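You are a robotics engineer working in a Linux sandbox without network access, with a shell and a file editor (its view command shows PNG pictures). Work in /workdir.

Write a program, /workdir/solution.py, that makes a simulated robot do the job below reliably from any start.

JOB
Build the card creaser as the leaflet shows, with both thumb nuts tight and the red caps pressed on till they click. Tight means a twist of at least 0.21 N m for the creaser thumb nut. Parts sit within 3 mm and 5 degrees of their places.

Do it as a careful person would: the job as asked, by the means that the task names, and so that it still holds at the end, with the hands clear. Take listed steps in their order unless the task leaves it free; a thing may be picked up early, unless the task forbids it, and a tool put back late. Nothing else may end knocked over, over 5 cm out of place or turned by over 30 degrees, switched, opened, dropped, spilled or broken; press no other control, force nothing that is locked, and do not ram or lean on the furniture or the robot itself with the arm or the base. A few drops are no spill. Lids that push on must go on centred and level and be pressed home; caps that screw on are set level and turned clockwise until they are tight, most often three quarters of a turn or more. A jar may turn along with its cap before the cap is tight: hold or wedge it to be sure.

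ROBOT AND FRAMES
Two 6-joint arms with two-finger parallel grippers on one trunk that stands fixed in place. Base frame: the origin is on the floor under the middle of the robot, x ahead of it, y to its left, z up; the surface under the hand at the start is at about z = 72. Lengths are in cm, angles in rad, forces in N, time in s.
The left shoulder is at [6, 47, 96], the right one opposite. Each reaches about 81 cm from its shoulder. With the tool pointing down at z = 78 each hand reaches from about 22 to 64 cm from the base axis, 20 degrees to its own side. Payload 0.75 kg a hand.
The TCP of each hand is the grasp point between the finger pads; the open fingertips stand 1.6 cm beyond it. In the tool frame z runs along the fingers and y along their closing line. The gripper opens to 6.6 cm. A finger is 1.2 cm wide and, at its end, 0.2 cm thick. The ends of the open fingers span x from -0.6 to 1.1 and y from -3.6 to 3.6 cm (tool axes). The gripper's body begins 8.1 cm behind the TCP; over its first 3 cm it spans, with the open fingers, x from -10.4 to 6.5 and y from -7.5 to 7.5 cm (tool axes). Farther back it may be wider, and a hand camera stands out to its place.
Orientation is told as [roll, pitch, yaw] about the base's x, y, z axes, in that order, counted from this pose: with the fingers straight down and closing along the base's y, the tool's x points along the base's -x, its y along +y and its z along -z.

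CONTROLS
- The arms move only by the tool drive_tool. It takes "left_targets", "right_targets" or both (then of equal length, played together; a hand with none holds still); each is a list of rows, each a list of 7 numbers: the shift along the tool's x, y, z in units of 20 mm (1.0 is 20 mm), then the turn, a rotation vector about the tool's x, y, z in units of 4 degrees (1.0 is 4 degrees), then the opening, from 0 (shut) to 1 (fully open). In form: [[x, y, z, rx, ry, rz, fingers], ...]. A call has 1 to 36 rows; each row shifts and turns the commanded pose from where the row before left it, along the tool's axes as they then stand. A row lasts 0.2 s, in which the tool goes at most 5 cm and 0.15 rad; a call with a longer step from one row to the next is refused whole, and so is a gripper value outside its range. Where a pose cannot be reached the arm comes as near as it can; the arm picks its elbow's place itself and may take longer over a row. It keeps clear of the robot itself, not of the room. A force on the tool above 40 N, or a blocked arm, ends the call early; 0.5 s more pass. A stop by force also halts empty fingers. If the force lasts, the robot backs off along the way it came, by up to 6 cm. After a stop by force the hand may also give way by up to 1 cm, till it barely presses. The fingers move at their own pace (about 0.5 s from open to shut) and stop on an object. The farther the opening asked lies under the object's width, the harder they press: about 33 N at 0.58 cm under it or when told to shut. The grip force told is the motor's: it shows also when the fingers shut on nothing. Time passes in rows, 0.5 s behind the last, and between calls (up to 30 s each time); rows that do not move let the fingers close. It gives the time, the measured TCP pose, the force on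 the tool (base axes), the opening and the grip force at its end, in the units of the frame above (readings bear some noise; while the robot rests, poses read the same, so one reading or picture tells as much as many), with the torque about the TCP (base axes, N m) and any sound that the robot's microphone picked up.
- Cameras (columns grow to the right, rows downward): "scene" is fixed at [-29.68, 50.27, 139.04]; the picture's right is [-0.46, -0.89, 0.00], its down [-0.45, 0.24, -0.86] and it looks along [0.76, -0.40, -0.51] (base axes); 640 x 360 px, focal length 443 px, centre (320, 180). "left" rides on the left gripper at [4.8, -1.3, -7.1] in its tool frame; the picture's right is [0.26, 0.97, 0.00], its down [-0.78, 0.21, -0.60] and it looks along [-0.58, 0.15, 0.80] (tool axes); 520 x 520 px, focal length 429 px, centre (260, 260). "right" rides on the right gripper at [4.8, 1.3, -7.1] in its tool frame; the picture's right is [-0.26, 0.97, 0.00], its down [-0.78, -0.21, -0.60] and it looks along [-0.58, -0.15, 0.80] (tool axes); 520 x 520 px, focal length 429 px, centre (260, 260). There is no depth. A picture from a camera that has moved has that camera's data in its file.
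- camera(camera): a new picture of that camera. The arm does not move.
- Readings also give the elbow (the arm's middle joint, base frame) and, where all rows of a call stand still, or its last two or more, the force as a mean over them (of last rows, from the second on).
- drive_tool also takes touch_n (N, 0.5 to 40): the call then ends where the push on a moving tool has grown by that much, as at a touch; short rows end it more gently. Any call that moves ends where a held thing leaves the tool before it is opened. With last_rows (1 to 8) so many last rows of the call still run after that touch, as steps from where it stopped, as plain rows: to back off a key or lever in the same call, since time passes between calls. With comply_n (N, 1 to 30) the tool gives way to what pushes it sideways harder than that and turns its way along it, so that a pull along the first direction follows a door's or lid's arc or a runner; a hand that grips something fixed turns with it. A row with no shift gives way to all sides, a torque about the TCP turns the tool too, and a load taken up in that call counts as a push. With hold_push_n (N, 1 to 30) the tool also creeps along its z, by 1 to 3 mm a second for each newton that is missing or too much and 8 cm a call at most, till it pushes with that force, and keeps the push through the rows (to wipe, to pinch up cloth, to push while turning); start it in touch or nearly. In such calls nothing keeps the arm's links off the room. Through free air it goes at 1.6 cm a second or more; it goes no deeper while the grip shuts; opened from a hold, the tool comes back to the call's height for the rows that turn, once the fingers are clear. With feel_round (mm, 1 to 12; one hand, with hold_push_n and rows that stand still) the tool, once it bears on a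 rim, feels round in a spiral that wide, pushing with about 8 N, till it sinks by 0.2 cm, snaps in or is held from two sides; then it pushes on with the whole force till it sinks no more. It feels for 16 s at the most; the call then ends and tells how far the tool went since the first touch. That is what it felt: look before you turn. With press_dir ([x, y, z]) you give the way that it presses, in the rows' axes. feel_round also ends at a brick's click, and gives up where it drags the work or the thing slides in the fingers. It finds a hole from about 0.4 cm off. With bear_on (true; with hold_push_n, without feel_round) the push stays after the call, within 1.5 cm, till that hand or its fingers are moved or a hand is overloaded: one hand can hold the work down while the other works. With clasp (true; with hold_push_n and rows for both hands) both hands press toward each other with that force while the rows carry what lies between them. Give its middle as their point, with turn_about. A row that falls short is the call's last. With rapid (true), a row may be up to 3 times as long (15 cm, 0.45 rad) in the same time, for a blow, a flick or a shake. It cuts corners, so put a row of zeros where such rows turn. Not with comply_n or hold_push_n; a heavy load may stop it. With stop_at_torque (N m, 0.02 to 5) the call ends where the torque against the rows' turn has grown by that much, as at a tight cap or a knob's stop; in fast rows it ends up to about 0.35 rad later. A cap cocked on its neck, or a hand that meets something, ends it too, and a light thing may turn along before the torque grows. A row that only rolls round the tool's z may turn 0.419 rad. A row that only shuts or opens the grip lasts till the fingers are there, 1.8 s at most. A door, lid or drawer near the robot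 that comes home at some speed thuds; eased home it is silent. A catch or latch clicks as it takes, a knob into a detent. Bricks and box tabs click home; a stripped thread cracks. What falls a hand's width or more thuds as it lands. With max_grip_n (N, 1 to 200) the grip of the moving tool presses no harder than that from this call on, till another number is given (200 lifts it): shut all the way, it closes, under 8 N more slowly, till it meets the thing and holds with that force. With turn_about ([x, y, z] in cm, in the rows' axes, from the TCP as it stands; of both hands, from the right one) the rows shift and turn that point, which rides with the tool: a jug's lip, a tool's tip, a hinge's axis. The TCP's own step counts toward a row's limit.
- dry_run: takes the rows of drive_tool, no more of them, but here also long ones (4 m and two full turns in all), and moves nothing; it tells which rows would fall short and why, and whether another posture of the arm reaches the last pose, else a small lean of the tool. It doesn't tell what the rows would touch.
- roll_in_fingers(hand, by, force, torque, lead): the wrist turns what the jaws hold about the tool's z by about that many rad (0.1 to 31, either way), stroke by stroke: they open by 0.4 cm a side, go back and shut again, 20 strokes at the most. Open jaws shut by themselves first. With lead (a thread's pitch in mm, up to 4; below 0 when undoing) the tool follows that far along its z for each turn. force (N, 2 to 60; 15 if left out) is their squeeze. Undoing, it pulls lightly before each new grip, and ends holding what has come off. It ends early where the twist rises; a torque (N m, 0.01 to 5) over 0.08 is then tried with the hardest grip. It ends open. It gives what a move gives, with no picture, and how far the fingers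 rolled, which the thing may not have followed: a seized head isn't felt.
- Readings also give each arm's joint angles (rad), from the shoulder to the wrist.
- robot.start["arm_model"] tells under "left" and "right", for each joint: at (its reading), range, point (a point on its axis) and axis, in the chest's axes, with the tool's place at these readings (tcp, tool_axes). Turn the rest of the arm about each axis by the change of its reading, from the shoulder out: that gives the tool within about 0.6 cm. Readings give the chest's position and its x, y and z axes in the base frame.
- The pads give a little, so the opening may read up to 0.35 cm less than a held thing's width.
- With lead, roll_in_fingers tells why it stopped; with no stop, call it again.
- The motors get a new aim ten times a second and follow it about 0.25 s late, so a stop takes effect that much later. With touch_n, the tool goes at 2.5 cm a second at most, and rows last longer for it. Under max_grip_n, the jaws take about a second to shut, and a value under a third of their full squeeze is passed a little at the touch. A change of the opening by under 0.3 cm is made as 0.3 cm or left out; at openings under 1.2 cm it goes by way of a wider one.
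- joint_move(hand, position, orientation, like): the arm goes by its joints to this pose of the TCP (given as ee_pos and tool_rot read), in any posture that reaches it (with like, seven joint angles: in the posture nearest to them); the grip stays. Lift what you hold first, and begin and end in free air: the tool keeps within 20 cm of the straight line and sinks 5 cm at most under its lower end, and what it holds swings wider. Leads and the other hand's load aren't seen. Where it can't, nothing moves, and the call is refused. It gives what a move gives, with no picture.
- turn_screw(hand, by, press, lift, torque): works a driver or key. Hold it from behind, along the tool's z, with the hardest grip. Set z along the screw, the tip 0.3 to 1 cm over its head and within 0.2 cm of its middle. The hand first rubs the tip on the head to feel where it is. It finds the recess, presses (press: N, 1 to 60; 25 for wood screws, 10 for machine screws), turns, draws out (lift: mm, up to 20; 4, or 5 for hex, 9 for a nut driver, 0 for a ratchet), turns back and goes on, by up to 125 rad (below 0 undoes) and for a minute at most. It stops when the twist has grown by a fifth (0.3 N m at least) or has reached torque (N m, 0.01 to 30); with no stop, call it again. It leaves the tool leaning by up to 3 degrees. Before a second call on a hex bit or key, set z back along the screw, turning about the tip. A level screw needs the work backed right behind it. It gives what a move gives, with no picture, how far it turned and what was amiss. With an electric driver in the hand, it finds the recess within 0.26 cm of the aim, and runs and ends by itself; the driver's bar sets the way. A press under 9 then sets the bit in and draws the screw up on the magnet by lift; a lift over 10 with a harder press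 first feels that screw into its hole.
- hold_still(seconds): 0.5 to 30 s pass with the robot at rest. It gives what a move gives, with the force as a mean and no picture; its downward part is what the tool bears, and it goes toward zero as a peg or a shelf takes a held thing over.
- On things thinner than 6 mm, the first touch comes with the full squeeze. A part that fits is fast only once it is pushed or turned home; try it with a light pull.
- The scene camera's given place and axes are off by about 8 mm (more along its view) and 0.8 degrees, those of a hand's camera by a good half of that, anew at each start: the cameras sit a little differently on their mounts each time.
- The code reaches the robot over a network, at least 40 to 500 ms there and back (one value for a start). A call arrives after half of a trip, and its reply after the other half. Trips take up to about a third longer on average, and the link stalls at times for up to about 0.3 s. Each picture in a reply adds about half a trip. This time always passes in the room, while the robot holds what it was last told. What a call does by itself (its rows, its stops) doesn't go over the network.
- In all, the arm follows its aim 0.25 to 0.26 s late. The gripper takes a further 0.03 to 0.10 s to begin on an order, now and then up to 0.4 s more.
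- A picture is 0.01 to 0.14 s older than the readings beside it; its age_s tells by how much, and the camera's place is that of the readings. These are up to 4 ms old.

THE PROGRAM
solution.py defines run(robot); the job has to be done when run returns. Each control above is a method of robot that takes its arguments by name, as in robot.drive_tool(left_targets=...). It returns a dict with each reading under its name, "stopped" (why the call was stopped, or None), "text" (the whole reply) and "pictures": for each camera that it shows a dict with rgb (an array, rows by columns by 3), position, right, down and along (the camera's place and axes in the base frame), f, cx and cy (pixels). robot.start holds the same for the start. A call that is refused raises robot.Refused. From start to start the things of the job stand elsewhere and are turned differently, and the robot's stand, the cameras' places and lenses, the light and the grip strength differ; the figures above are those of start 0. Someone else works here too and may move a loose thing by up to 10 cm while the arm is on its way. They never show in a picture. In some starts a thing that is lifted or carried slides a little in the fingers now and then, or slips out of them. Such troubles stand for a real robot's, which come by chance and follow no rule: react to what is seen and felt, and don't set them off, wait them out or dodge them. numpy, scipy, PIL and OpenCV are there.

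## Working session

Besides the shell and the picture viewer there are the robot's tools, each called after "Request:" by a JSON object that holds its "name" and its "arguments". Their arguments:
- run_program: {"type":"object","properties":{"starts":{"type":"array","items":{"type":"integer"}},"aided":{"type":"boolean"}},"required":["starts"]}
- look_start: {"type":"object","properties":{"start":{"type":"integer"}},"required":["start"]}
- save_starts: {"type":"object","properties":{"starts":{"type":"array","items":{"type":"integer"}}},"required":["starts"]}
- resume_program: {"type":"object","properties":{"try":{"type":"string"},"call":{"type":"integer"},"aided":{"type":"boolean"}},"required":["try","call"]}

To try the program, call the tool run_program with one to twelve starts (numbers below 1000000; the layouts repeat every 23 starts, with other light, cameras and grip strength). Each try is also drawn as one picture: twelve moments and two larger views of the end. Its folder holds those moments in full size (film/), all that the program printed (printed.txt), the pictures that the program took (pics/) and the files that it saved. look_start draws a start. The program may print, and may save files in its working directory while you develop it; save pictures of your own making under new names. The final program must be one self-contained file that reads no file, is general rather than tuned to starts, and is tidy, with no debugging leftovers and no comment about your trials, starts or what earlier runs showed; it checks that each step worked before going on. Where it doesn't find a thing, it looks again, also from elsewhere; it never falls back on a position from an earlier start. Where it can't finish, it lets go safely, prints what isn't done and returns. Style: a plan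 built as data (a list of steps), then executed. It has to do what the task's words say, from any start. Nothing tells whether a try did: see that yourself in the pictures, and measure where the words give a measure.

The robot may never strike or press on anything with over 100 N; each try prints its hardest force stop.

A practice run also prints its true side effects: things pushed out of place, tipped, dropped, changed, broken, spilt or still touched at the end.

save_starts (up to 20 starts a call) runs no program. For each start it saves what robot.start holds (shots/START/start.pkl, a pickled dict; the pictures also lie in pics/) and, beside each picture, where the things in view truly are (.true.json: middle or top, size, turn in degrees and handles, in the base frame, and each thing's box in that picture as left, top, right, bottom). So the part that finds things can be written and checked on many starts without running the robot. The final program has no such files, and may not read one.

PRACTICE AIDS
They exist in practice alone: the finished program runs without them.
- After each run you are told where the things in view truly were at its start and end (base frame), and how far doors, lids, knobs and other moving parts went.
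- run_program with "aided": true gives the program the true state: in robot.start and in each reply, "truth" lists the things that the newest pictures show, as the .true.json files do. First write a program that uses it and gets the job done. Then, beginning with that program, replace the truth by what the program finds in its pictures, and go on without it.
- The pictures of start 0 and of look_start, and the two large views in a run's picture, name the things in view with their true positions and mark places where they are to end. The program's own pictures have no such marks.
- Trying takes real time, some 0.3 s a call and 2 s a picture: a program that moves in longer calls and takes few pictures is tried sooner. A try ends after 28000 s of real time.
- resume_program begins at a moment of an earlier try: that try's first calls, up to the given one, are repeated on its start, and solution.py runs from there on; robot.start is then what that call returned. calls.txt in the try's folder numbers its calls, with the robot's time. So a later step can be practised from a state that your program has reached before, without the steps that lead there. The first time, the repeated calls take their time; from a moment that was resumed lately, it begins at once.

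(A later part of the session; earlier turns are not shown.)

Request:
{"name": "run_program", "arguments": {"starts": [0,1,2,3,4,5,6,7,8,9,10,11], "aided": true}}

```text
start 0: the program ran to its end; ended at 154 s after 81 calls; force stops 0; side effects: none; picture: runs/016_start0/film.png
truly, at the start (base frame, cm): steel axle middle [56.0, -26.5, 79.0], turned -90.0 degrees; steel axle middle [56.0, -32.5, 79.0], turned -90.0 degrees; creasing wheel middle [38.0, 25.0, 73.9], turned -90.0 degrees; spacer ring middle [31.7, 27.0, 73.4], turned -179.0 degrees; creasing wheel middle [49.0, 9.6, 73.9], turned 179.0 degrees; spacer ring middle [52.6, -5.0, 73.9], turned 104.0 degrees; creasing wheel middle [33.2, -10.4, 73.9], turned 108.0 degrees; spacer ring middle [59.9, 10.1, 73.9], turned 115.0 degrees; creasing wheel middle [49.1, 27.3, 73.9], turned -161.0 degrees; spacer ring middle [40.6, 6.4, 73.9], turned -33.0 degrees; creasing wheel middle [37.8, 17.1, 73.9], turned -151.0 degrees; spacer ring middle [61.3, 20.3, 73.9], turned -137.0 degrees; post sleeve middle [43.3, -26.6, 76.8], turned -52.0 degrees; post sleeve middle [48.0, -37.8, 76.8], turned -103.0 degrees; bridge plate middle [63.3, -13.1, 73.4], turned -85.0 degrees; feed guide middle [56.0, -39.0, 77.8], turned -90.0 degrees
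truly, at the end (base frame, cm): steel axle middle [56.0, -26.5, 79.0], turned -90.0 degrees; steel axle middle [56.0, -32.5, 79.0], turned -90.0 degrees; creasing wheel middle [38.0, 25.0, 73.9], turned -90.0 degrees; spacer ring middle [31.7, 27.0, 73.4], turned -179.0 degrees; creasing wheel middle [49.0, 9.6, 73.9], turned 179.0 degrees; spacer ring middle [52.6, -5.0, 73.9], turned 104.0 degrees; creasing wheel middle [33.2, -10.4, 73.9], turned 108.0 degrees; spacer ring middle [59.9, 10.1, 73.9], turned 115.0 degrees; creasing wheel middle [49.1, 27.3, 73.9], turned -161.0 degrees; spacer ring middle [40.6, 6.4, 73.9], turned -33.0 degrees; creasing wheel middle [37.8, 17.1, 73.9], turned -151.0 degrees; spacer ring middle [61.3, 20.3, 73.9], turned -137.0 degrees; post sleeve middle [43.3, -26.6, 76.8], turned -52.0 degrees; post sleeve middle [48.0, -37.8, 76.8], turned -103.0 degrees; bridge plate middle [63.3, -13.1, 73.4], turned -85.0 degrees; feed guide middle [56.0, -39.0, 77.8], turned -90.0 degrees
17 0.64 [45.386 -7.931 -0.001]

start 1: the program ran to its end; ended at 177 s after 81 calls; force stops 0; side effects: none; picture: runs/016_start1/film.png
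truly, at the start (base frame, cm): steel axle middle [46.0, -26.5, 79.0], turned -90.0 degrees; steel axle middle [46.0, -32.5, 79.0], turned -90.0 degrees; creasing wheel middle [28.0, 25.0, 73.9], turned -90.0 degrees; spacer ring middle [51.5, 23.1, 73.9], turned 19.0 degrees; creasing wheel middle [23.3, 13.7, 73.9], turned 82.0 degrees; spacer ring middle [53.2, -0.8, 73.5], turned 94.0 degrees; creasing wheel middle [23.3, -16.5, 73.9], turned -67.0 degrees; spacer ring middle [34.2, 18.0, 73.9], turned -139.0 degrees; creasing wheel middle [36.5, 25.0, 73.9], turned -90.0 degrees; spacer ring middle [45.7, 24.0, 73.9], turned -16.0 degrees; creasing wheel middle [53.0, 11.6, 73.7], turned 61.0 degrees; spacer ring middle [34.0, 5.0, 73.9], turned 73.0 degrees; post sleeve middle [51.2, -15.2, 76.8], turned -79.0 degrees; post sleeve middle [42.8, -51.4, 73.1], turned -1.0 degrees; bridge plate middle [46.5, -9.0, 73.7], turned -90.0 degrees; feed guide middle [46.0, -39.0, 77.8], turned -90.0 degrees
truly, at the end (base frame, cm): steel axle middle [46.0, -26.5, 79.0], turned -90.0 degrees; steel axle middle [46.0, -32.5, 79.0], turned -90.0 degrees; creasing wheel middle [28.0, 25.0, 73.9], turned -90.0 degrees; spacer ring middle [51.5, 23.1, 73.9], turned 19.0 degrees; creasing wheel middle [23.3, 13.7, 73.9], turned 82.0 degrees; spacer ring middle [53.2, -0.8, 73.5], turned 94.0 degrees; creasing wheel middle [23.3, -16.5, 73.9], turned -67.0 degrees; spacer ring middle [34.2, 18.0, 73.9], turned -139.0 degrees; creasing wheel middle [36.5, 25.0, 73.9], turned -90.0 degrees; spacer ring middle [45.7, 24.0, 73.9], turned -16.0 degrees; creasing wheel middle [53.0, 11.6, 73.7], turned 61.0 degrees; spacer ring middle [34.0, 5.0, 73.9], turned 73.0 degrees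; post sleeve middle [51.2, -15.2, 76.8], turned -79.0 degrees; post sleeve middle [42.8, -51.4, 73.1], turned -1.0 degrees; bridge plate middle [46.5, -9.0, 73.7], turned -90.0 degrees; feed guide middle [46.0, -39.0, 77.8], turned -90.0 degrees
17 0.88 [35.299 -7.586  0.001]

start 2: the program ran to its end; ended at 158 s after 82 calls; force stops 0; side effects: none; picture: runs/016_start2/film.png
truly, at the start (base frame, cm): steel axle middle [51.0, -31.5, 79.0], turned -90.0 degrees; steel axle middle [51.0, -37.5, 79.0], turned -90.0 degrees; creasing wheel middle [27.7, 23.1, 73.9], turned -147.0 degrees; spacer ring middle [31.4, 9.1, 73.9], turned 12.0 degrees; creasing wheel middle [49.9, 2.1, 73.9], turned -71.0 degrees; spacer ring middle [27.9, 1.7, 73.9], turned -133.0 degrees; creasing wheel middle [43.1, 11.7, 73.9], turned 126.0 degrees; spacer ring middle [54.7, 15.0, 73.9], turned -128.0 degrees; creasing wheel middle [42.2, 24.6, 73.9], turned -166.0 degrees; spacer ring middle [39.2, 0.0, 73.9], turned -172.0 degrees; creasing wheel middle [26.6, -6.9, 73.5], turned 154.0 degrees; spacer ring middle [59.2, -1.1, 73.4], turned -86.0 degrees; post sleeve middle [30.6, -16.5, 76.8], turned 106.0 degrees; post sleeve middle [27.8, -22.9, 76.8], turned -76.0 degrees; bridge plate middle [56.0, -17.8, 73.7], turned 93.0 degrees; feed guide middle [51.0, -44.0, 77.8], turned -90.0 degrees
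truly, at the end (base frame, cm): steel axle middle [51.0, -31.5, 79.0], turned -90.0 degrees; steel axle middle [51.0, -37.5, 79.0], turned -90.0 degrees; creasing wheel middle [27.7, 23.1, 73.9], turned -147.0 degrees; spacer ring middle [31.4, 9.1, 73.9], turned 12.0 degrees; creasing wheel middle [49.9, 2.1, 73.9], turned -71.0 degrees; creasing wheel middle [43.1, 11.7, 73.9], turned 126.0 degrees; spacer ring middle [54.7, 15.0, 73.9], turned -128.0 degrees; creasing wheel middle [42.2, 24.6, 73.9], turned -166.0 degrees; spacer ring middle [39.2, 0.0, 73.9], turned -172.0 degrees; creasing wheel middle [26.6, -6.9, 73.5], turned 154.0 degrees; spacer ring middle [59.2, -1.1, 73.4], turned -86.0 degrees; post sleeve middle [30.6, -16.5, 76.8], turned 106.0 degrees; post sleeve middle [27.8, -22.9, 76.8], turned -76.0 degrees; bridge plate middle [56.0, -17.8, 73.7], turned 93.0 degrees; feed guide middle [51.0, -44.0, 77.8], turned -90.0 degrees; creaser thumb nut middle [38.1, -26.7, 74.0], turned -88.0 degrees
17 0.77 [ 40.365 -12.719   0.006]

start 3: the program ran to its end; ended at 179 s after 81 calls; force stops 0; side effects: none; picture: runs/016_start3/film.png
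truly, at the start (base frame, cm): steel axle middle [56.0, -16.5, 79.0], turned -90.0 degrees; steel axle middle [56.0, -22.5, 79.0], turned -90.0 degrees; creasing wheel middle [34.1, 39.3, 73.9], turned -83.0 degrees; spacer ring middle [35.1, 12.1, 73.9], turned 146.0 degrees; creasing wheel middle [61.5, 16.9, 73.9], turned -157.0 degrees; spacer ring middle [49.2, 39.6, 73.9], turned 1.0 degrees; creasing wheel middle [62.1, 32.2, 73.9], turned 31.0 degrees; spacer ring middle [36.1, 26.7, 73.9], turned -57.0 degrees; creasing wheel middle [42.1, 37.4, 73.9], turned -172.0 degrees; spacer ring middle [39.0, 19.7, 73.9], turned -151.0 degrees; creasing wheel middle [47.4, 26.5, 73.9], turned -113.0 degrees; spacer ring middle [32.7, 3.5, 73.9], turned 55.0 degrees; post sleeve middle [43.0, -13.1, 76.8], turned 21.0 degrees; post sleeve middle [61.3, -10.4, 76.8], turned 97.0 degrees; bridge plate middle [61.4, 4.4, 73.7], turned 13.0 degrees; feed guide middle [56.0, -29.0, 77.8], turned -90.0 degrees
truly, at the end (base frame, cm): steel axle middle [56.0, -16.5, 79.0], turned -90.0 degrees; steel axle middle [56.0, -22.5, 79.0], turned -90.0 degrees; creasing wheel middle [34.1, 39.3, 73.9], turned -83.0 degrees; spacer ring middle [35.1, 12.1, 73.9], turned 146.0 degrees; creasing wheel middle [61.5, 16.9, 73.9], turned -157.0 degrees; spacer ring middle [49.2, 39.6, 73.9], turned 1.0 degrees; creasing wheel middle [62.1, 32.2, 73.9], turned 31.0 degrees; spacer ring middle [36.1, 26.7, 73.9], turned -57.0 degrees; creasing wheel middle [42.1, 37.4, 73.9], turned -172.0 degrees; spacer ring middle [39.0, 19.7, 73.9], turned -151.0 degrees; creasing wheel middle [47.4, 26.5, 73.9], turned -113.0 degrees; spacer ring middle [32.7, 3.5, 73.9], turned 55.0 degrees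; post sleeve middle [43.0, -13.1, 76.8], turned 21.0 degrees; post sleeve middle [61.3, -10.4, 76.8], turned 97.0 degrees; bridge plate middle [61.4, 4.4, 73.7], turned 13.0 degrees; feed guide middle [56.0, -29.0, 77.8], turned -90.0 degrees
17 0.65 [46.479  1.224 -0.019]

start 4: the program ran to its end; ended at 164 s after 81 calls; force stops 0; side effects: none; picture: runs/016_start4/film.png
truly, at the start (base frame, cm): steel axle middle [46.0, -16.5, 79.0], turned -90.0 degrees; steel axle middle [46.0, -22.5, 79.0], turned -90.0 degrees; creasing wheel middle [23.4, 35.6, 73.9], turned 120.0 degrees; spacer ring middle [47.7, 14.1, 73.9], turned -143.0 degrees; creasing wheel middle [28.0, 26.5, 73.9], turned -90.0 degrees; spacer ring middle [53.3, 5.6, 73.4], turned -176.0 degrees; creasing wheel middle [47.1, 29.2, 73.9], turned 168.0 degrees; spacer ring middle [36.7, 28.1, 73.9], turned 174.0 degrees; creasing wheel middle [53.7, 21.7, 73.5], turned 164.0 degrees; spacer ring middle [52.2, -0.3, 73.9], turned -86.0 degrees; creasing wheel middle [36.9, 18.2, 73.9], turned 71.0 degrees; spacer ring middle [36.3, 36.5, 73.9], turned 146.0 degrees; post sleeve middle [23.7, 3.8, 76.8], turned 53.0 degrees; post sleeve middle [39.1, -30.0, 76.8], turned 47.0 degrees; bridge plate middle [46.5, 1.0, 73.7], turned -90.0 degrees; feed guide middle [46.0, -29.0, 77.8], turned -90.0 degrees
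truly, at the end (base frame, cm): steel axle middle [46.0, -16.5, 79.0], turned -90.0 degrees; steel axle middle [46.0, -22.5, 79.0], turned -90.0 degrees; creasing wheel middle [23.4, 35.6, 73.9], turned 120.0 degrees; spacer ring middle [47.7, 14.1, 73.9], turned -143.0 degrees; creasing wheel middle [28.0, 26.5, 73.9], turned -90.0 degrees; spacer ring middle [53.3, 5.6, 73.4], turned -176.0 degrees; creasing wheel middle [47.1, 29.2, 73.9], turned 168.0 degrees; spacer ring middle [36.7, 28.1, 73.9], turned 174.0 degrees; creasing wheel middle [53.7, 21.7, 73.5], turned 164.0 degrees; spacer ring middle [52.2, -0.3, 73.9], turned -86.0 degrees; creasing wheel middle [36.9, 18.2, 73.9], turned 71.0 degrees; spacer ring middle [36.3, 36.5, 73.9], turned 146.0 degrees; post sleeve middle [23.7, 3.8, 76.8], turned 53.0 degrees; post sleeve middle [39.1, -30.0, 76.8], turned 47.0 degrees; bridge plate middle [46.5, 1.0, 73.7], turned -90.0 degrees; feed guide middle [46.0, -29.0, 77.8], turned -90.0 degrees
17 0.52 [35.177  2.391  0.017]

start 5: the program ran to its end; ended at 161 s after 84 calls; force stops 0; side effects: none; picture: runs/016_start5/film.png
truly, at the start (base frame, cm): steel axle middle [61.0, -11.5, 79.0], turned -90.0 degrees; steel axle middle [61.0, -17.5, 79.0], turned -90.0 degrees; creasing wheel middle [39.1, 19.8, 73.9], turned -179.0 degrees; spacer ring middle [36.6, 39.9, 73.4], turned -160.0 degrees; creasing wheel middle [65.9, 24.1, 73.9], turned 176.0 degrees; spacer ring middle [52.4, 21.3, 73.9], turned -23.0 degrees; creasing wheel middle [39.0, 11.8, 73.9], turned 78.0 degrees; spacer ring middle [67.1, 9.0, 73.9], turned -43.0 degrees; creasing wheel middle [38.4, 29.6, 73.9], turned -98.0 degrees; spacer ring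 middle [52.8, 33.8, 73.9], turned -54.0 degrees; creasing wheel middle [45.2, 37.6, 73.9], turned 44.0 degrees; spacer ring middle [45.1, 22.9, 73.9], turned 177.0 degrees; post sleeve middle [47.7, -7.9, 76.8], turned 151.0 degrees; post sleeve middle [41.3, -29.5, 76.8], turned 46.0 degrees; bridge plate middle [61.5, 6.0, 73.7], turned -90.0 degrees; feed guide middle [61.0, -24.0, 77.8], turned -90.0 degrees
truly, at the end (base frame, cm): steel axle middle [61.0, -11.5, 79.0], turned -90.0 degrees; steel axle middle [61.0, -17.5, 79.0], turned -90.0 degrees; creasing wheel middle [39.1, 19.8, 73.9], turned -179.0 degrees; spacer ring middle [36.6, 39.9, 73.4], turned -160.0 degrees; creasing wheel middle [65.9, 24.1, 73.9], turned 176.0 degrees; spacer ring middle [52.4, 21.3, 73.9], turned -23.0 degrees; creasing wheel middle [39.0, 11.8, 73.9], turned 78.0 degrees; spacer ring middle [67.1, 9.0, 73.9], turned -43.0 degrees; creasing wheel middle [38.4, 29.6, 73.9], turned -98.0 degrees; spacer ring middle [52.8, 33.8, 73.9], turned -54.0 degrees; creasing wheel middle [45.2, 37.6, 73.9], turned 44.0 degrees; spacer ring middle [45.1, 22.9, 73.9], turned 177.0 degrees; post sleeve middle [47.7, -7.9, 76.8], turned 151.0 degrees; post sleeve middle [41.3, -29.5, 76.8], turned 46.0 degrees; bridge plate middle [61.5, 6.0, 73.7], turned -90.0 degrees; feed guide middle [61.0, -24.0, 77.8], turned -90.0 degrees
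17 0.7 [50.943  8.238  0.019]

start 6: the program ran to its end; ended at 185 s after 84 calls; force stops 0; side effects: none; picture: runs/016_start6/film.png
truly, at the start (base frame, cm): steel axle middle [56.0, -31.5, 79.0], turned -90.0 degrees; steel axle middle [56.0, -37.5, 79.0], turned -90.0 degrees; creasing wheel middle [40.2, 24.0, 73.9], turned -80.0 degrees; spacer ring middle [61.0, 7.0, 73.9], turned 49.0 degrees; creasing wheel middle [31.9, -5.9, 73.7], turned -10.0 degrees; spacer ring middle [33.5, 8.1, 73.9], turned 59.0 degrees; creasing wheel middle [40.4, 3.6, 73.9], turned -94.0 degrees; spacer ring middle [58.6, -9.5, 73.9], turned -142.0 degrees; creasing wheel middle [50.8, 25.8, 73.6], turned -86.0 degrees; spacer ring middle [57.8, -0.4, 73.9], turned 102.0 degrees; creasing wheel middle [46.5, 11.5, 73.9], turned -90.0 degrees; spacer ring middle [35.4, 13.7, 73.9], turned -50.0 degrees; post sleeve middle [39.4, -49.7, 76.8], turned -41.0 degrees; post sleeve middle [61.6, -40.1, 76.8], turned 160.0 degrees; bridge plate middle [60.5, -21.2, 73.7], turned -174.0 degrees; feed guide middle [56.0, -44.0, 77.8], turned -90.0 degrees
truly, at the end (base frame, cm): steel axle middle [56.0, -31.5, 79.0], turned -90.0 degrees; steel axle middle [56.0, -37.5, 79.0], turned -90.0 degrees; creasing wheel middle [40.2, 24.0, 73.9], turned -80.0 degrees; spacer ring middle [61.0, 7.0, 73.9], turned 49.0 degrees; creasing wheel middle [31.9, -5.9, 73.7], turned -10.0 degrees; spacer ring middle [33.5, 8.1, 73.9], turned 59.0 degrees; creasing wheel middle [40.4, 3.6, 73.9], turned -94.0 degrees; spacer ring middle [58.6, -9.5, 73.9], turned -142.0 degrees; creasing wheel middle [50.8, 25.8, 73.6], turned -86.0 degrees; spacer ring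 middle [57.8, -0.4, 73.9], turned 102.0 degrees; creasing wheel middle [46.5, 11.5, 73.9], turned -90.0 degrees; spacer ring middle [35.4, 13.7, 73.9], turned -50.0 degrees; post sleeve middle [39.4, -49.7, 76.8], turned -41.0 degrees; post sleeve middle [61.6, -40.1, 76.8], turned 160.0 degrees; bridge plate middle [60.5, -21.2, 73.7], turned -174.0 degrees; feed guide middle [56.0, -44.0, 77.8], turned -90.0 degrees
17 0.97 [ 45.522 -12.522   0.011]

start 7: the program ran to its end; ended at 159 s after 81 calls; force stops 0; side effects: none; picture: runs/016_start7/film.png
truly, at the start (base frame, cm): steel axle middle [51.0, -21.5, 79.0], turned -90.0 degrees; steel axle middle [51.0, -27.5, 79.0], turned -90.0 degrees; creasing wheel middle [48.4, 25.3, 73.9], turned 92.0 degrees; spacer ring middle [54.4, 23.3, 73.9], turned 107.0 degrees; creasing wheel middle [34.0, 26.1, 73.9], turned 93.0 degrees; spacer ring middle [26.7, 17.2, 73.4], turned 80.0 degrees; creasing wheel middle [41.9, 12.1, 73.9], turned -10.0 degrees; spacer ring middle [29.3, 1.3, 73.9], turned 39.0 degrees; creasing wheel middle [41.5, 30.0, 73.9], turned -90.0 degrees; spacer ring middle [56.4, -9.5, 73.9], turned -64.0 degrees; creasing wheel middle [41.5, 21.5, 73.9], turned -90.0 degrees; spacer ring middle [55.3, 17.9, 73.9], turned 155.0 degrees; post sleeve middle [28.9, -9.4, 76.8], turned -30.0 degrees; post sleeve middle [28.0, -26.1, 76.8], turned -166.0 degrees; bridge plate middle [55.9, 1.1, 73.7], turned 140.0 degrees; feed guide middle [51.0, -34.0, 77.8], turned -90.0 degrees
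truly, at the end (base frame, cm): steel axle middle [51.0, -21.5, 79.0], turned -90.0 degrees; steel axle middle [51.0, -27.5, 79.0], turned -90.0 degrees; creasing wheel middle [48.4, 25.3, 73.9], turned 92.0 degrees; spacer ring middle [54.4, 23.3, 73.9], turned 107.0 degrees; creasing wheel middle [34.0, 26.1, 73.9], turned 93.0 degrees; spacer ring middle [26.7, 17.2, 73.4], turned 80.0 degrees; creasing wheel middle [41.9, 12.1, 73.9], turned -10.0 degrees; spacer ring middle [29.3, 1.3, 73.9], turned 39.0 degrees; creasing wheel middle [41.5, 30.0, 73.9], turned -90.0 degrees; spacer ring middle [56.4, -9.5, 73.9], turned -64.0 degrees; creasing wheel middle [41.5, 21.5, 73.9], turned -90.0 degrees; spacer ring middle [55.3, 17.9, 73.9], turned 155.0 degrees; post sleeve middle [28.9, -9.4, 76.8], turned -30.0 degrees; post sleeve middle [28.0, -26.1, 76.8], turned -166.0 degrees; bridge plate middle [55.9, 1.1, 73.7], turned 140.0 degrees; feed guide middle [51.0, -34.0, 77.8], turned -90.0 degrees
17 1.44 [40.319 -3.221 -0.011]

start 8: the program ran to its end; ended at 166 s after 81 calls; force stops 0; side effects: none; picture: runs/016_start8/film.png
truly, at the start (base frame, cm): steel axle middle [61.0, -21.5, 79.0], turned -90.0 degrees; steel axle middle [61.0, -27.5, 79.0], turned -90.0 degrees; creasing wheel middle [43.0, 25.2, 73.9], turned -93.0 degrees; spacer ring middle [45.3, 33.8, 73.9], turned -43.0 degrees; creasing wheel middle [61.8, 10.6, 73.9], turned -1.0 degrees; spacer ring middle [36.1, 7.0, 73.4], turned 85.0 degrees; creasing wheel middle [43.9, -17.9, 73.9], turned -16.0 degrees; spacer ring middle [36.1, 18.8, 73.4], turned 94.0 degrees; creasing wheel middle [52.9, 34.6, 73.9], turned 83.0 degrees; spacer ring middle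 [59.7, 18.2, 73.9], turned -163.0 degrees; creasing wheel middle [51.5, 21.5, 73.9], turned -90.0 degrees; spacer ring middle [66.3, 24.0, 73.9], turned 108.0 degrees; post sleeve middle [39.7, -44.8, 73.1], turned 174.0 degrees; post sleeve middle [39.5, -35.2, 76.8], turned -171.0 degrees; bridge plate middle [68.0, -9.6, 73.6], turned -173.0 degrees; feed guide middle [61.0, -34.0, 77.8], turned -90.0 degrees
truly, at the end (base frame, cm): steel axle middle [61.0, -21.5, 79.0], turned -90.0 degrees; steel axle middle [61.0, -27.5, 79.0], turned -90.0 degrees; creasing wheel middle [43.0, 25.2, 73.9], turned -93.0 degrees; spacer ring middle [45.3, 33.8, 73.9], turned -43.0 degrees; creasing wheel middle [61.8, 10.6, 73.9], turned -1.0 degrees; spacer ring middle [36.1, 7.0, 73.4], turned 85.0 degrees; creasing wheel middle [43.9, -17.9, 73.9], turned -16.0 degrees; spacer ring middle [36.1, 18.8, 73.4], turned 94.0 degrees; creasing wheel middle [52.9, 34.6, 73.9], turned 83.0 degrees; spacer ring middle [59.7, 18.2, 73.9], turned -163.0 degrees; creasing wheel middle [51.5, 21.5, 73.9], turned -90.0 degrees; spacer ring middle [66.3, 24.0, 73.9], turned 108.0 degrees; post sleeve middle [39.7, -44.8, 73.1], turned 174.0 degrees; post sleeve middle [39.5, -35.2, 76.8], turned -171.0 degrees; bridge plate middle [68.0, -9.6, 73.6], turned -173.0 degrees; feed guide middle [61.0, -34.0, 77.8], turned -90.0 degrees
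17 0.62 [50.464 -2.828  0.006]

start 9: the program ran to its end; ended at 182 s after 81 calls; force stops 0; side effects: none; picture: runs/016_start9/film.png
truly, at the start (base frame, cm): steel axle middle [51.0, -26.5, 79.0], turned -90.0 degrees; steel axle middle [51.0, -32.5, 79.0], turned -90.0 degrees; creasing wheel middle [30.3, 18.9, 73.9], turned -1.0 degrees; spacer ring middle [30.4, 2.6, 73.9], turned -100.0 degrees; creasing wheel middle [28.5, -4.0, 73.9], turned 85.0 degrees; spacer ring middle [56.4, 10.2, 73.9], turned -163.0 degrees; creasing wheel middle [43.2, 6.4, 73.9], turned -170.0 degrees; spacer ring middle [42.8, 16.6, 73.9], turned 118.0 degrees; creasing wheel middle [41.1, 22.7, 73.9], turned 8.0 degrees; spacer ring middle [56.8, 23.5, 73.9], turned -169.0 degrees; creasing wheel middle [50.2, 21.0, 73.9], turned 111.0 degrees; spacer ring middle [56.8, -3.9, 73.9], turned 160.0 degrees; post sleeve middle [30.0, -12.5, 76.8], turned 82.0 degrees; post sleeve middle [61.4, -10.1, 73.1], turned -86.0 degrees; bridge plate middle [51.5, -9.0, 73.7], turned -90.0 degrees; feed guide middle [51.0, -39.0, 77.8], turned -90.0 degrees
truly, at the end (base frame, cm): steel axle middle [51.0, -26.5, 79.0], turned -90.0 degrees; steel axle middle [51.0, -32.5, 79.0], turned -90.0 degrees; creasing wheel middle [30.3, 18.9, 73.9], turned -1.0 degrees; spacer ring middle [30.4, 2.6, 73.9], turned -100.0 degrees; creasing wheel middle [28.5, -4.0, 73.9], turned 85.0 degrees; spacer ring middle [56.4, 10.2, 73.9], turned -163.0 degrees; creasing wheel middle [43.2, 6.4, 73.9], turned -170.0 degrees; spacer ring middle [42.8, 16.6, 73.9], turned 118.0 degrees; creasing wheel middle [41.1, 22.7, 73.9], turned 8.0 degrees; spacer ring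 middle [56.8, 23.5, 73.9], turned -169.0 degrees; creasing wheel middle [50.2, 21.0, 73.9], turned 111.0 degrees; spacer ring middle [56.8, -3.9, 73.9], turned 160.0 degrees; post sleeve middle [30.0, -12.5, 76.8], turned 82.0 degrees; post sleeve middle [61.4, -10.1, 73.1], turned -86.0 degrees; bridge plate middle [51.5, -9.0, 73.7], turned -90.0 degrees; feed guide middle [51.0, -39.0, 77.8], turned -90.0 degrees
17 0.62 [40.865 -8.191 -0.011]

start 10: the program ran to its end; ended at 155 s after 81 calls; force stops 0; side effects: none; picture: runs/016_start10/film.png
truly, at the start (base frame, cm): steel axle middle [51.0, -21.5, 79.0], turned -90.0 degrees; steel axle middle [51.0, -27.5, 79.0], turned -90.0 degrees; creasing wheel middle [43.1, 29.8, 73.9], turned -125.0 degrees; spacer ring middle [38.6, 15.9, 73.9], turned 75.0 degrees; creasing wheel middle [31.7, 23.0, 73.9], turned 2.0 degrees; spacer ring middle [55.0, 11.2, 73.9], turned -55.0 degrees; creasing wheel middle [28.8, 12.9, 73.9], turned 179.0 degrees; spacer ring middle [56.8, 20.0, 73.9], turned -134.0 degrees; creasing wheel middle [58.7, 29.1, 73.5], turned -161.0 degrees; spacer ring middle [50.0, 11.4, 73.9], turned -90.0 degrees; creasing wheel middle [34.4, 34.0, 73.9], turned -130.0 degrees; spacer ring middle [48.4, 16.5, 73.9], turned 41.0 degrees; post sleeve middle [56.2, -24.5, 76.8], turned 89.0 degrees; post sleeve middle [48.1, -0.1, 76.8], turned 109.0 degrees; bridge plate middle [57.6, -3.3, 73.7], turned 119.0 degrees; feed guide middle [51.0, -34.0, 77.8], turned -90.0 degrees
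truly, at the end (base frame, cm): steel axle middle [51.0, -21.5, 79.0], turned -90.0 degrees; steel axle middle [51.0, -27.5, 79.0], turned -90.0 degrees; creasing wheel middle [43.1, 29.8, 73.9], turned -125.0 degrees; spacer ring middle [38.6, 15.9, 73.9], turned 75.0 degrees; creasing wheel middle [31.7, 23.0, 73.9], turned 2.0 degrees; spacer ring middle [55.0, 11.2, 73.9], turned -55.0 degrees; spacer ring middle [56.8, 20.0, 73.9], turned -134.0 degrees; creasing wheel middle [58.7, 29.1, 73.5], turned -161.0 degrees; spacer ring middle [50.0, 11.4, 73.9], turned -90.0 degrees; creasing wheel middle [34.4, 34.0, 73.9], turned -130.0 degrees; spacer ring middle [48.4, 16.5, 73.9], turned 41.0 degrees; post sleeve middle [56.2, -24.5, 76.8], turned 89.0 degrees; bridge plate middle [57.6, -3.3, 73.7], turned 119.0 degrees; feed guide middle [51.0, -34.0, 77.8], turned -90.0 degrees; creaser thumb nut middle [57.2, -15.5, 74.0], turned 168.0 degrees; creaser thumb nut middle [30.2, -31.2, 74.0], turned -81.0 degrees
17 0.61 [40.716 -2.989  0.005]

start 11: the program ran to its end; ended at 194 s after 85 calls; force stops 0; side effects: none; picture: runs/016_start11/film.png
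truly, at the start (base frame, cm): steel axle middle [51.0, -36.5, 79.0], turned -90.0 degrees; steel axle middle [51.0, -42.5, 79.0], turned -90.0 degrees; creasing wheel middle [28.3, -9.0, 73.9], turned 88.0 degrees; spacer ring middle [49.4, -6.3, 73.9], turned -135.0 degrees; creasing wheel middle [28.4, 18.3, 73.9], turned 165.0 degrees; spacer ring middle [56.2, 6.1, 73.9], turned 52.0 degrees; creasing wheel middle [41.1, 6.2, 73.9], turned 110.0 degrees; spacer ring middle [41.5, -5.1, 73.9], turned -62.0 degrees; creasing wheel middle [40.9, 19.3, 73.9], turned 71.0 degrees; spacer ring middle [31.9, 7.3, 73.9], turned -70.0 degrees; creasing wheel middle [49.7, 8.8, 73.9], turned -108.0 degrees; spacer ring middle [59.3, -22.9, 73.4], turned -84.0 degrees; post sleeve middle [29.3, -42.0, 76.8], turned 82.0 degrees; post sleeve middle [54.2, -60.4, 73.1], turned 17.0 degrees; bridge plate middle [51.5, -19.0, 73.7], turned -90.0 degrees; feed guide middle [51.0, -49.0, 77.8], turned -90.0 degrees
truly, at the end (base frame, cm): steel axle middle [51.0, -36.5, 79.0], turned -90.0 degrees; steel axle middle [51.0, -42.5, 79.0], turned -90.0 degrees; creasing wheel middle [28.3, -9.0, 73.9], turned 88.0 degrees; spacer ring middle [49.4, -6.3, 73.9], turned -135.0 degrees; creasing wheel middle [28.4, 18.3, 73.9], turned 165.0 degrees; spacer ring middle [56.2, 6.1, 73.9], turned 52.0 degrees; creasing wheel middle [41.1, 6.2, 73.9], turned 110.0 degrees; spacer ring middle [41.5, -5.1, 73.9], turned -62.0 degrees; creasing wheel middle [40.9, 19.3, 73.9], turned 71.0 degrees; spacer ring middle [31.9, 7.3, 73.9], turned -70.0 degrees; creasing wheel middle [49.7, 8.8, 73.9], turned -108.0 degrees; spacer ring middle [59.3, -22.9, 73.4], turned -84.0 degrees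; post sleeve middle [29.3, -42.0, 76.8], turned 82.0 degrees; post sleeve middle [54.2, -60.4, 73.1], turned 17.0 degrees; bridge plate middle [51.5, -19.0, 73.7], turned -90.0 degrees; feed guide middle [51.0, -49.0, 77.8], turned -90.0 degrees
17 1.0 [ 40.341 -18.203   0.   ]
```

```bash
cd /workdir; ls -la; wc -l src/*.py dev/*.py; ls runs
```

```text
total 505532
drwxr-xr-x  9 agent agent      4096 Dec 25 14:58 .
drwxr-xr-x 22 root  root       4096 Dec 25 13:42 ..
-rw-r--r--  1 agent agent 517429803 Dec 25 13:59 D.pkl
-rw-r--r--  1 agent agent       393 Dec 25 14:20 build.py
drwxr-xr-x  2 agent agent      4096 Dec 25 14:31 dev
-rw-r--r--  1 agent agent      1496 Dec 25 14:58 dv.py
-rw-r--r--  1 agent agent      1576 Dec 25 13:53 exp_lib.py
-rw-r--r--  1 agent agent      5683 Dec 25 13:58 fit0.py
-rw-r--r--  1 agent agent      1399 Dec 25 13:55 kin.py
-rw-r--r--  1 agent agent     39084 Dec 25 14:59 lib.py
-rw-r--r--  1 agent agent       613 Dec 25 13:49 mont.py
drwxr-xr-x  2 agent agent      4096 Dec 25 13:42 pics
-rw-r--r--  1 agent agent       666 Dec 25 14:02 plot.py
drwxr-xr-x 30 agent agent      4096 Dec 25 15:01 runs
drwxr-xr-x 29 agent agent      4096 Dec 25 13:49 shots
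-rw-r--r--  1 agent agent     40410 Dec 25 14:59 solution.py
drwxr-xr-x  2 agent agent      4096 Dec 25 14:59 src
drwxr-xr-x  3 agent agent      4096 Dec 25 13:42 start0
-rw-r--r--  1 agent agent       652 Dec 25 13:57 t1.py
-rw-r--r--  1 agent agent      1334 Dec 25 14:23 t10.py
-rw-r--r--  1 agent agent       830 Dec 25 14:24 t11.py
-rw-r--r--  1 agent agent       762 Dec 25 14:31 t12.py
-rw-r--r--  1 agent agent       549 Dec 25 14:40 t13.py
-rw-r--r--  1 agent agent       475 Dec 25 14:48 t14.py
-rw-r--r--  1 agent agent       216 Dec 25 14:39 t15.py
-rw-r--r--  1 agent agent      1379 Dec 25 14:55 t16.py
-rw-r--r--  1 agent agent      1289 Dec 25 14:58 t17.py
-rw-r--r--  1 agent agent      1085 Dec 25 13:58 t2.py
-rw-r--r--  1 agent agent      2030 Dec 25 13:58 t3.py
-rw-r--r--  1 agent agent       944 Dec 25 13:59 t4.py
-rw-r--r--  1 agent agent       377 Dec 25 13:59 t5.py
-rw-r--r--  1 agent agent      1620 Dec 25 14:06 t6.py
-rw-r--r--  1 agent agent      2028 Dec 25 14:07 t7.py
-rw-r--r--  1 agent agent      2305 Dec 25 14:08 t7b.py
-rw-r--r--  1 agent agent      4171 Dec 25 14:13 t8.py
drwxr-xr-x  2 agent agent      4096 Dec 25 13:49 v
   99 src/a_geom.py
  109 src/b_shapes.py
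   19 src/c_parts.py
   65 src/d_links.py
   81 src/d_room.py
  108 src/e_arm.py
  124 src/f_view.py
   99 src/g_calibrate.py
   99 src/m_bench.py
   15 dev/ctl.py
   20 dev/hooks.py
   10 dev/survey.py
  848 total
002_start1
004_start0
005_start0
005_start3
005_start5
006_start3
006_start5
007_start0
008_start0
010_start4
011_start4
012_start30
012_start4
013_start0
014_start4
015_start0
016_start0
016_start1
016_start10
016_start11
016_start2
016_start3
016_start4
016_start5
016_start6
016_start7
016_start8
016_start9
```

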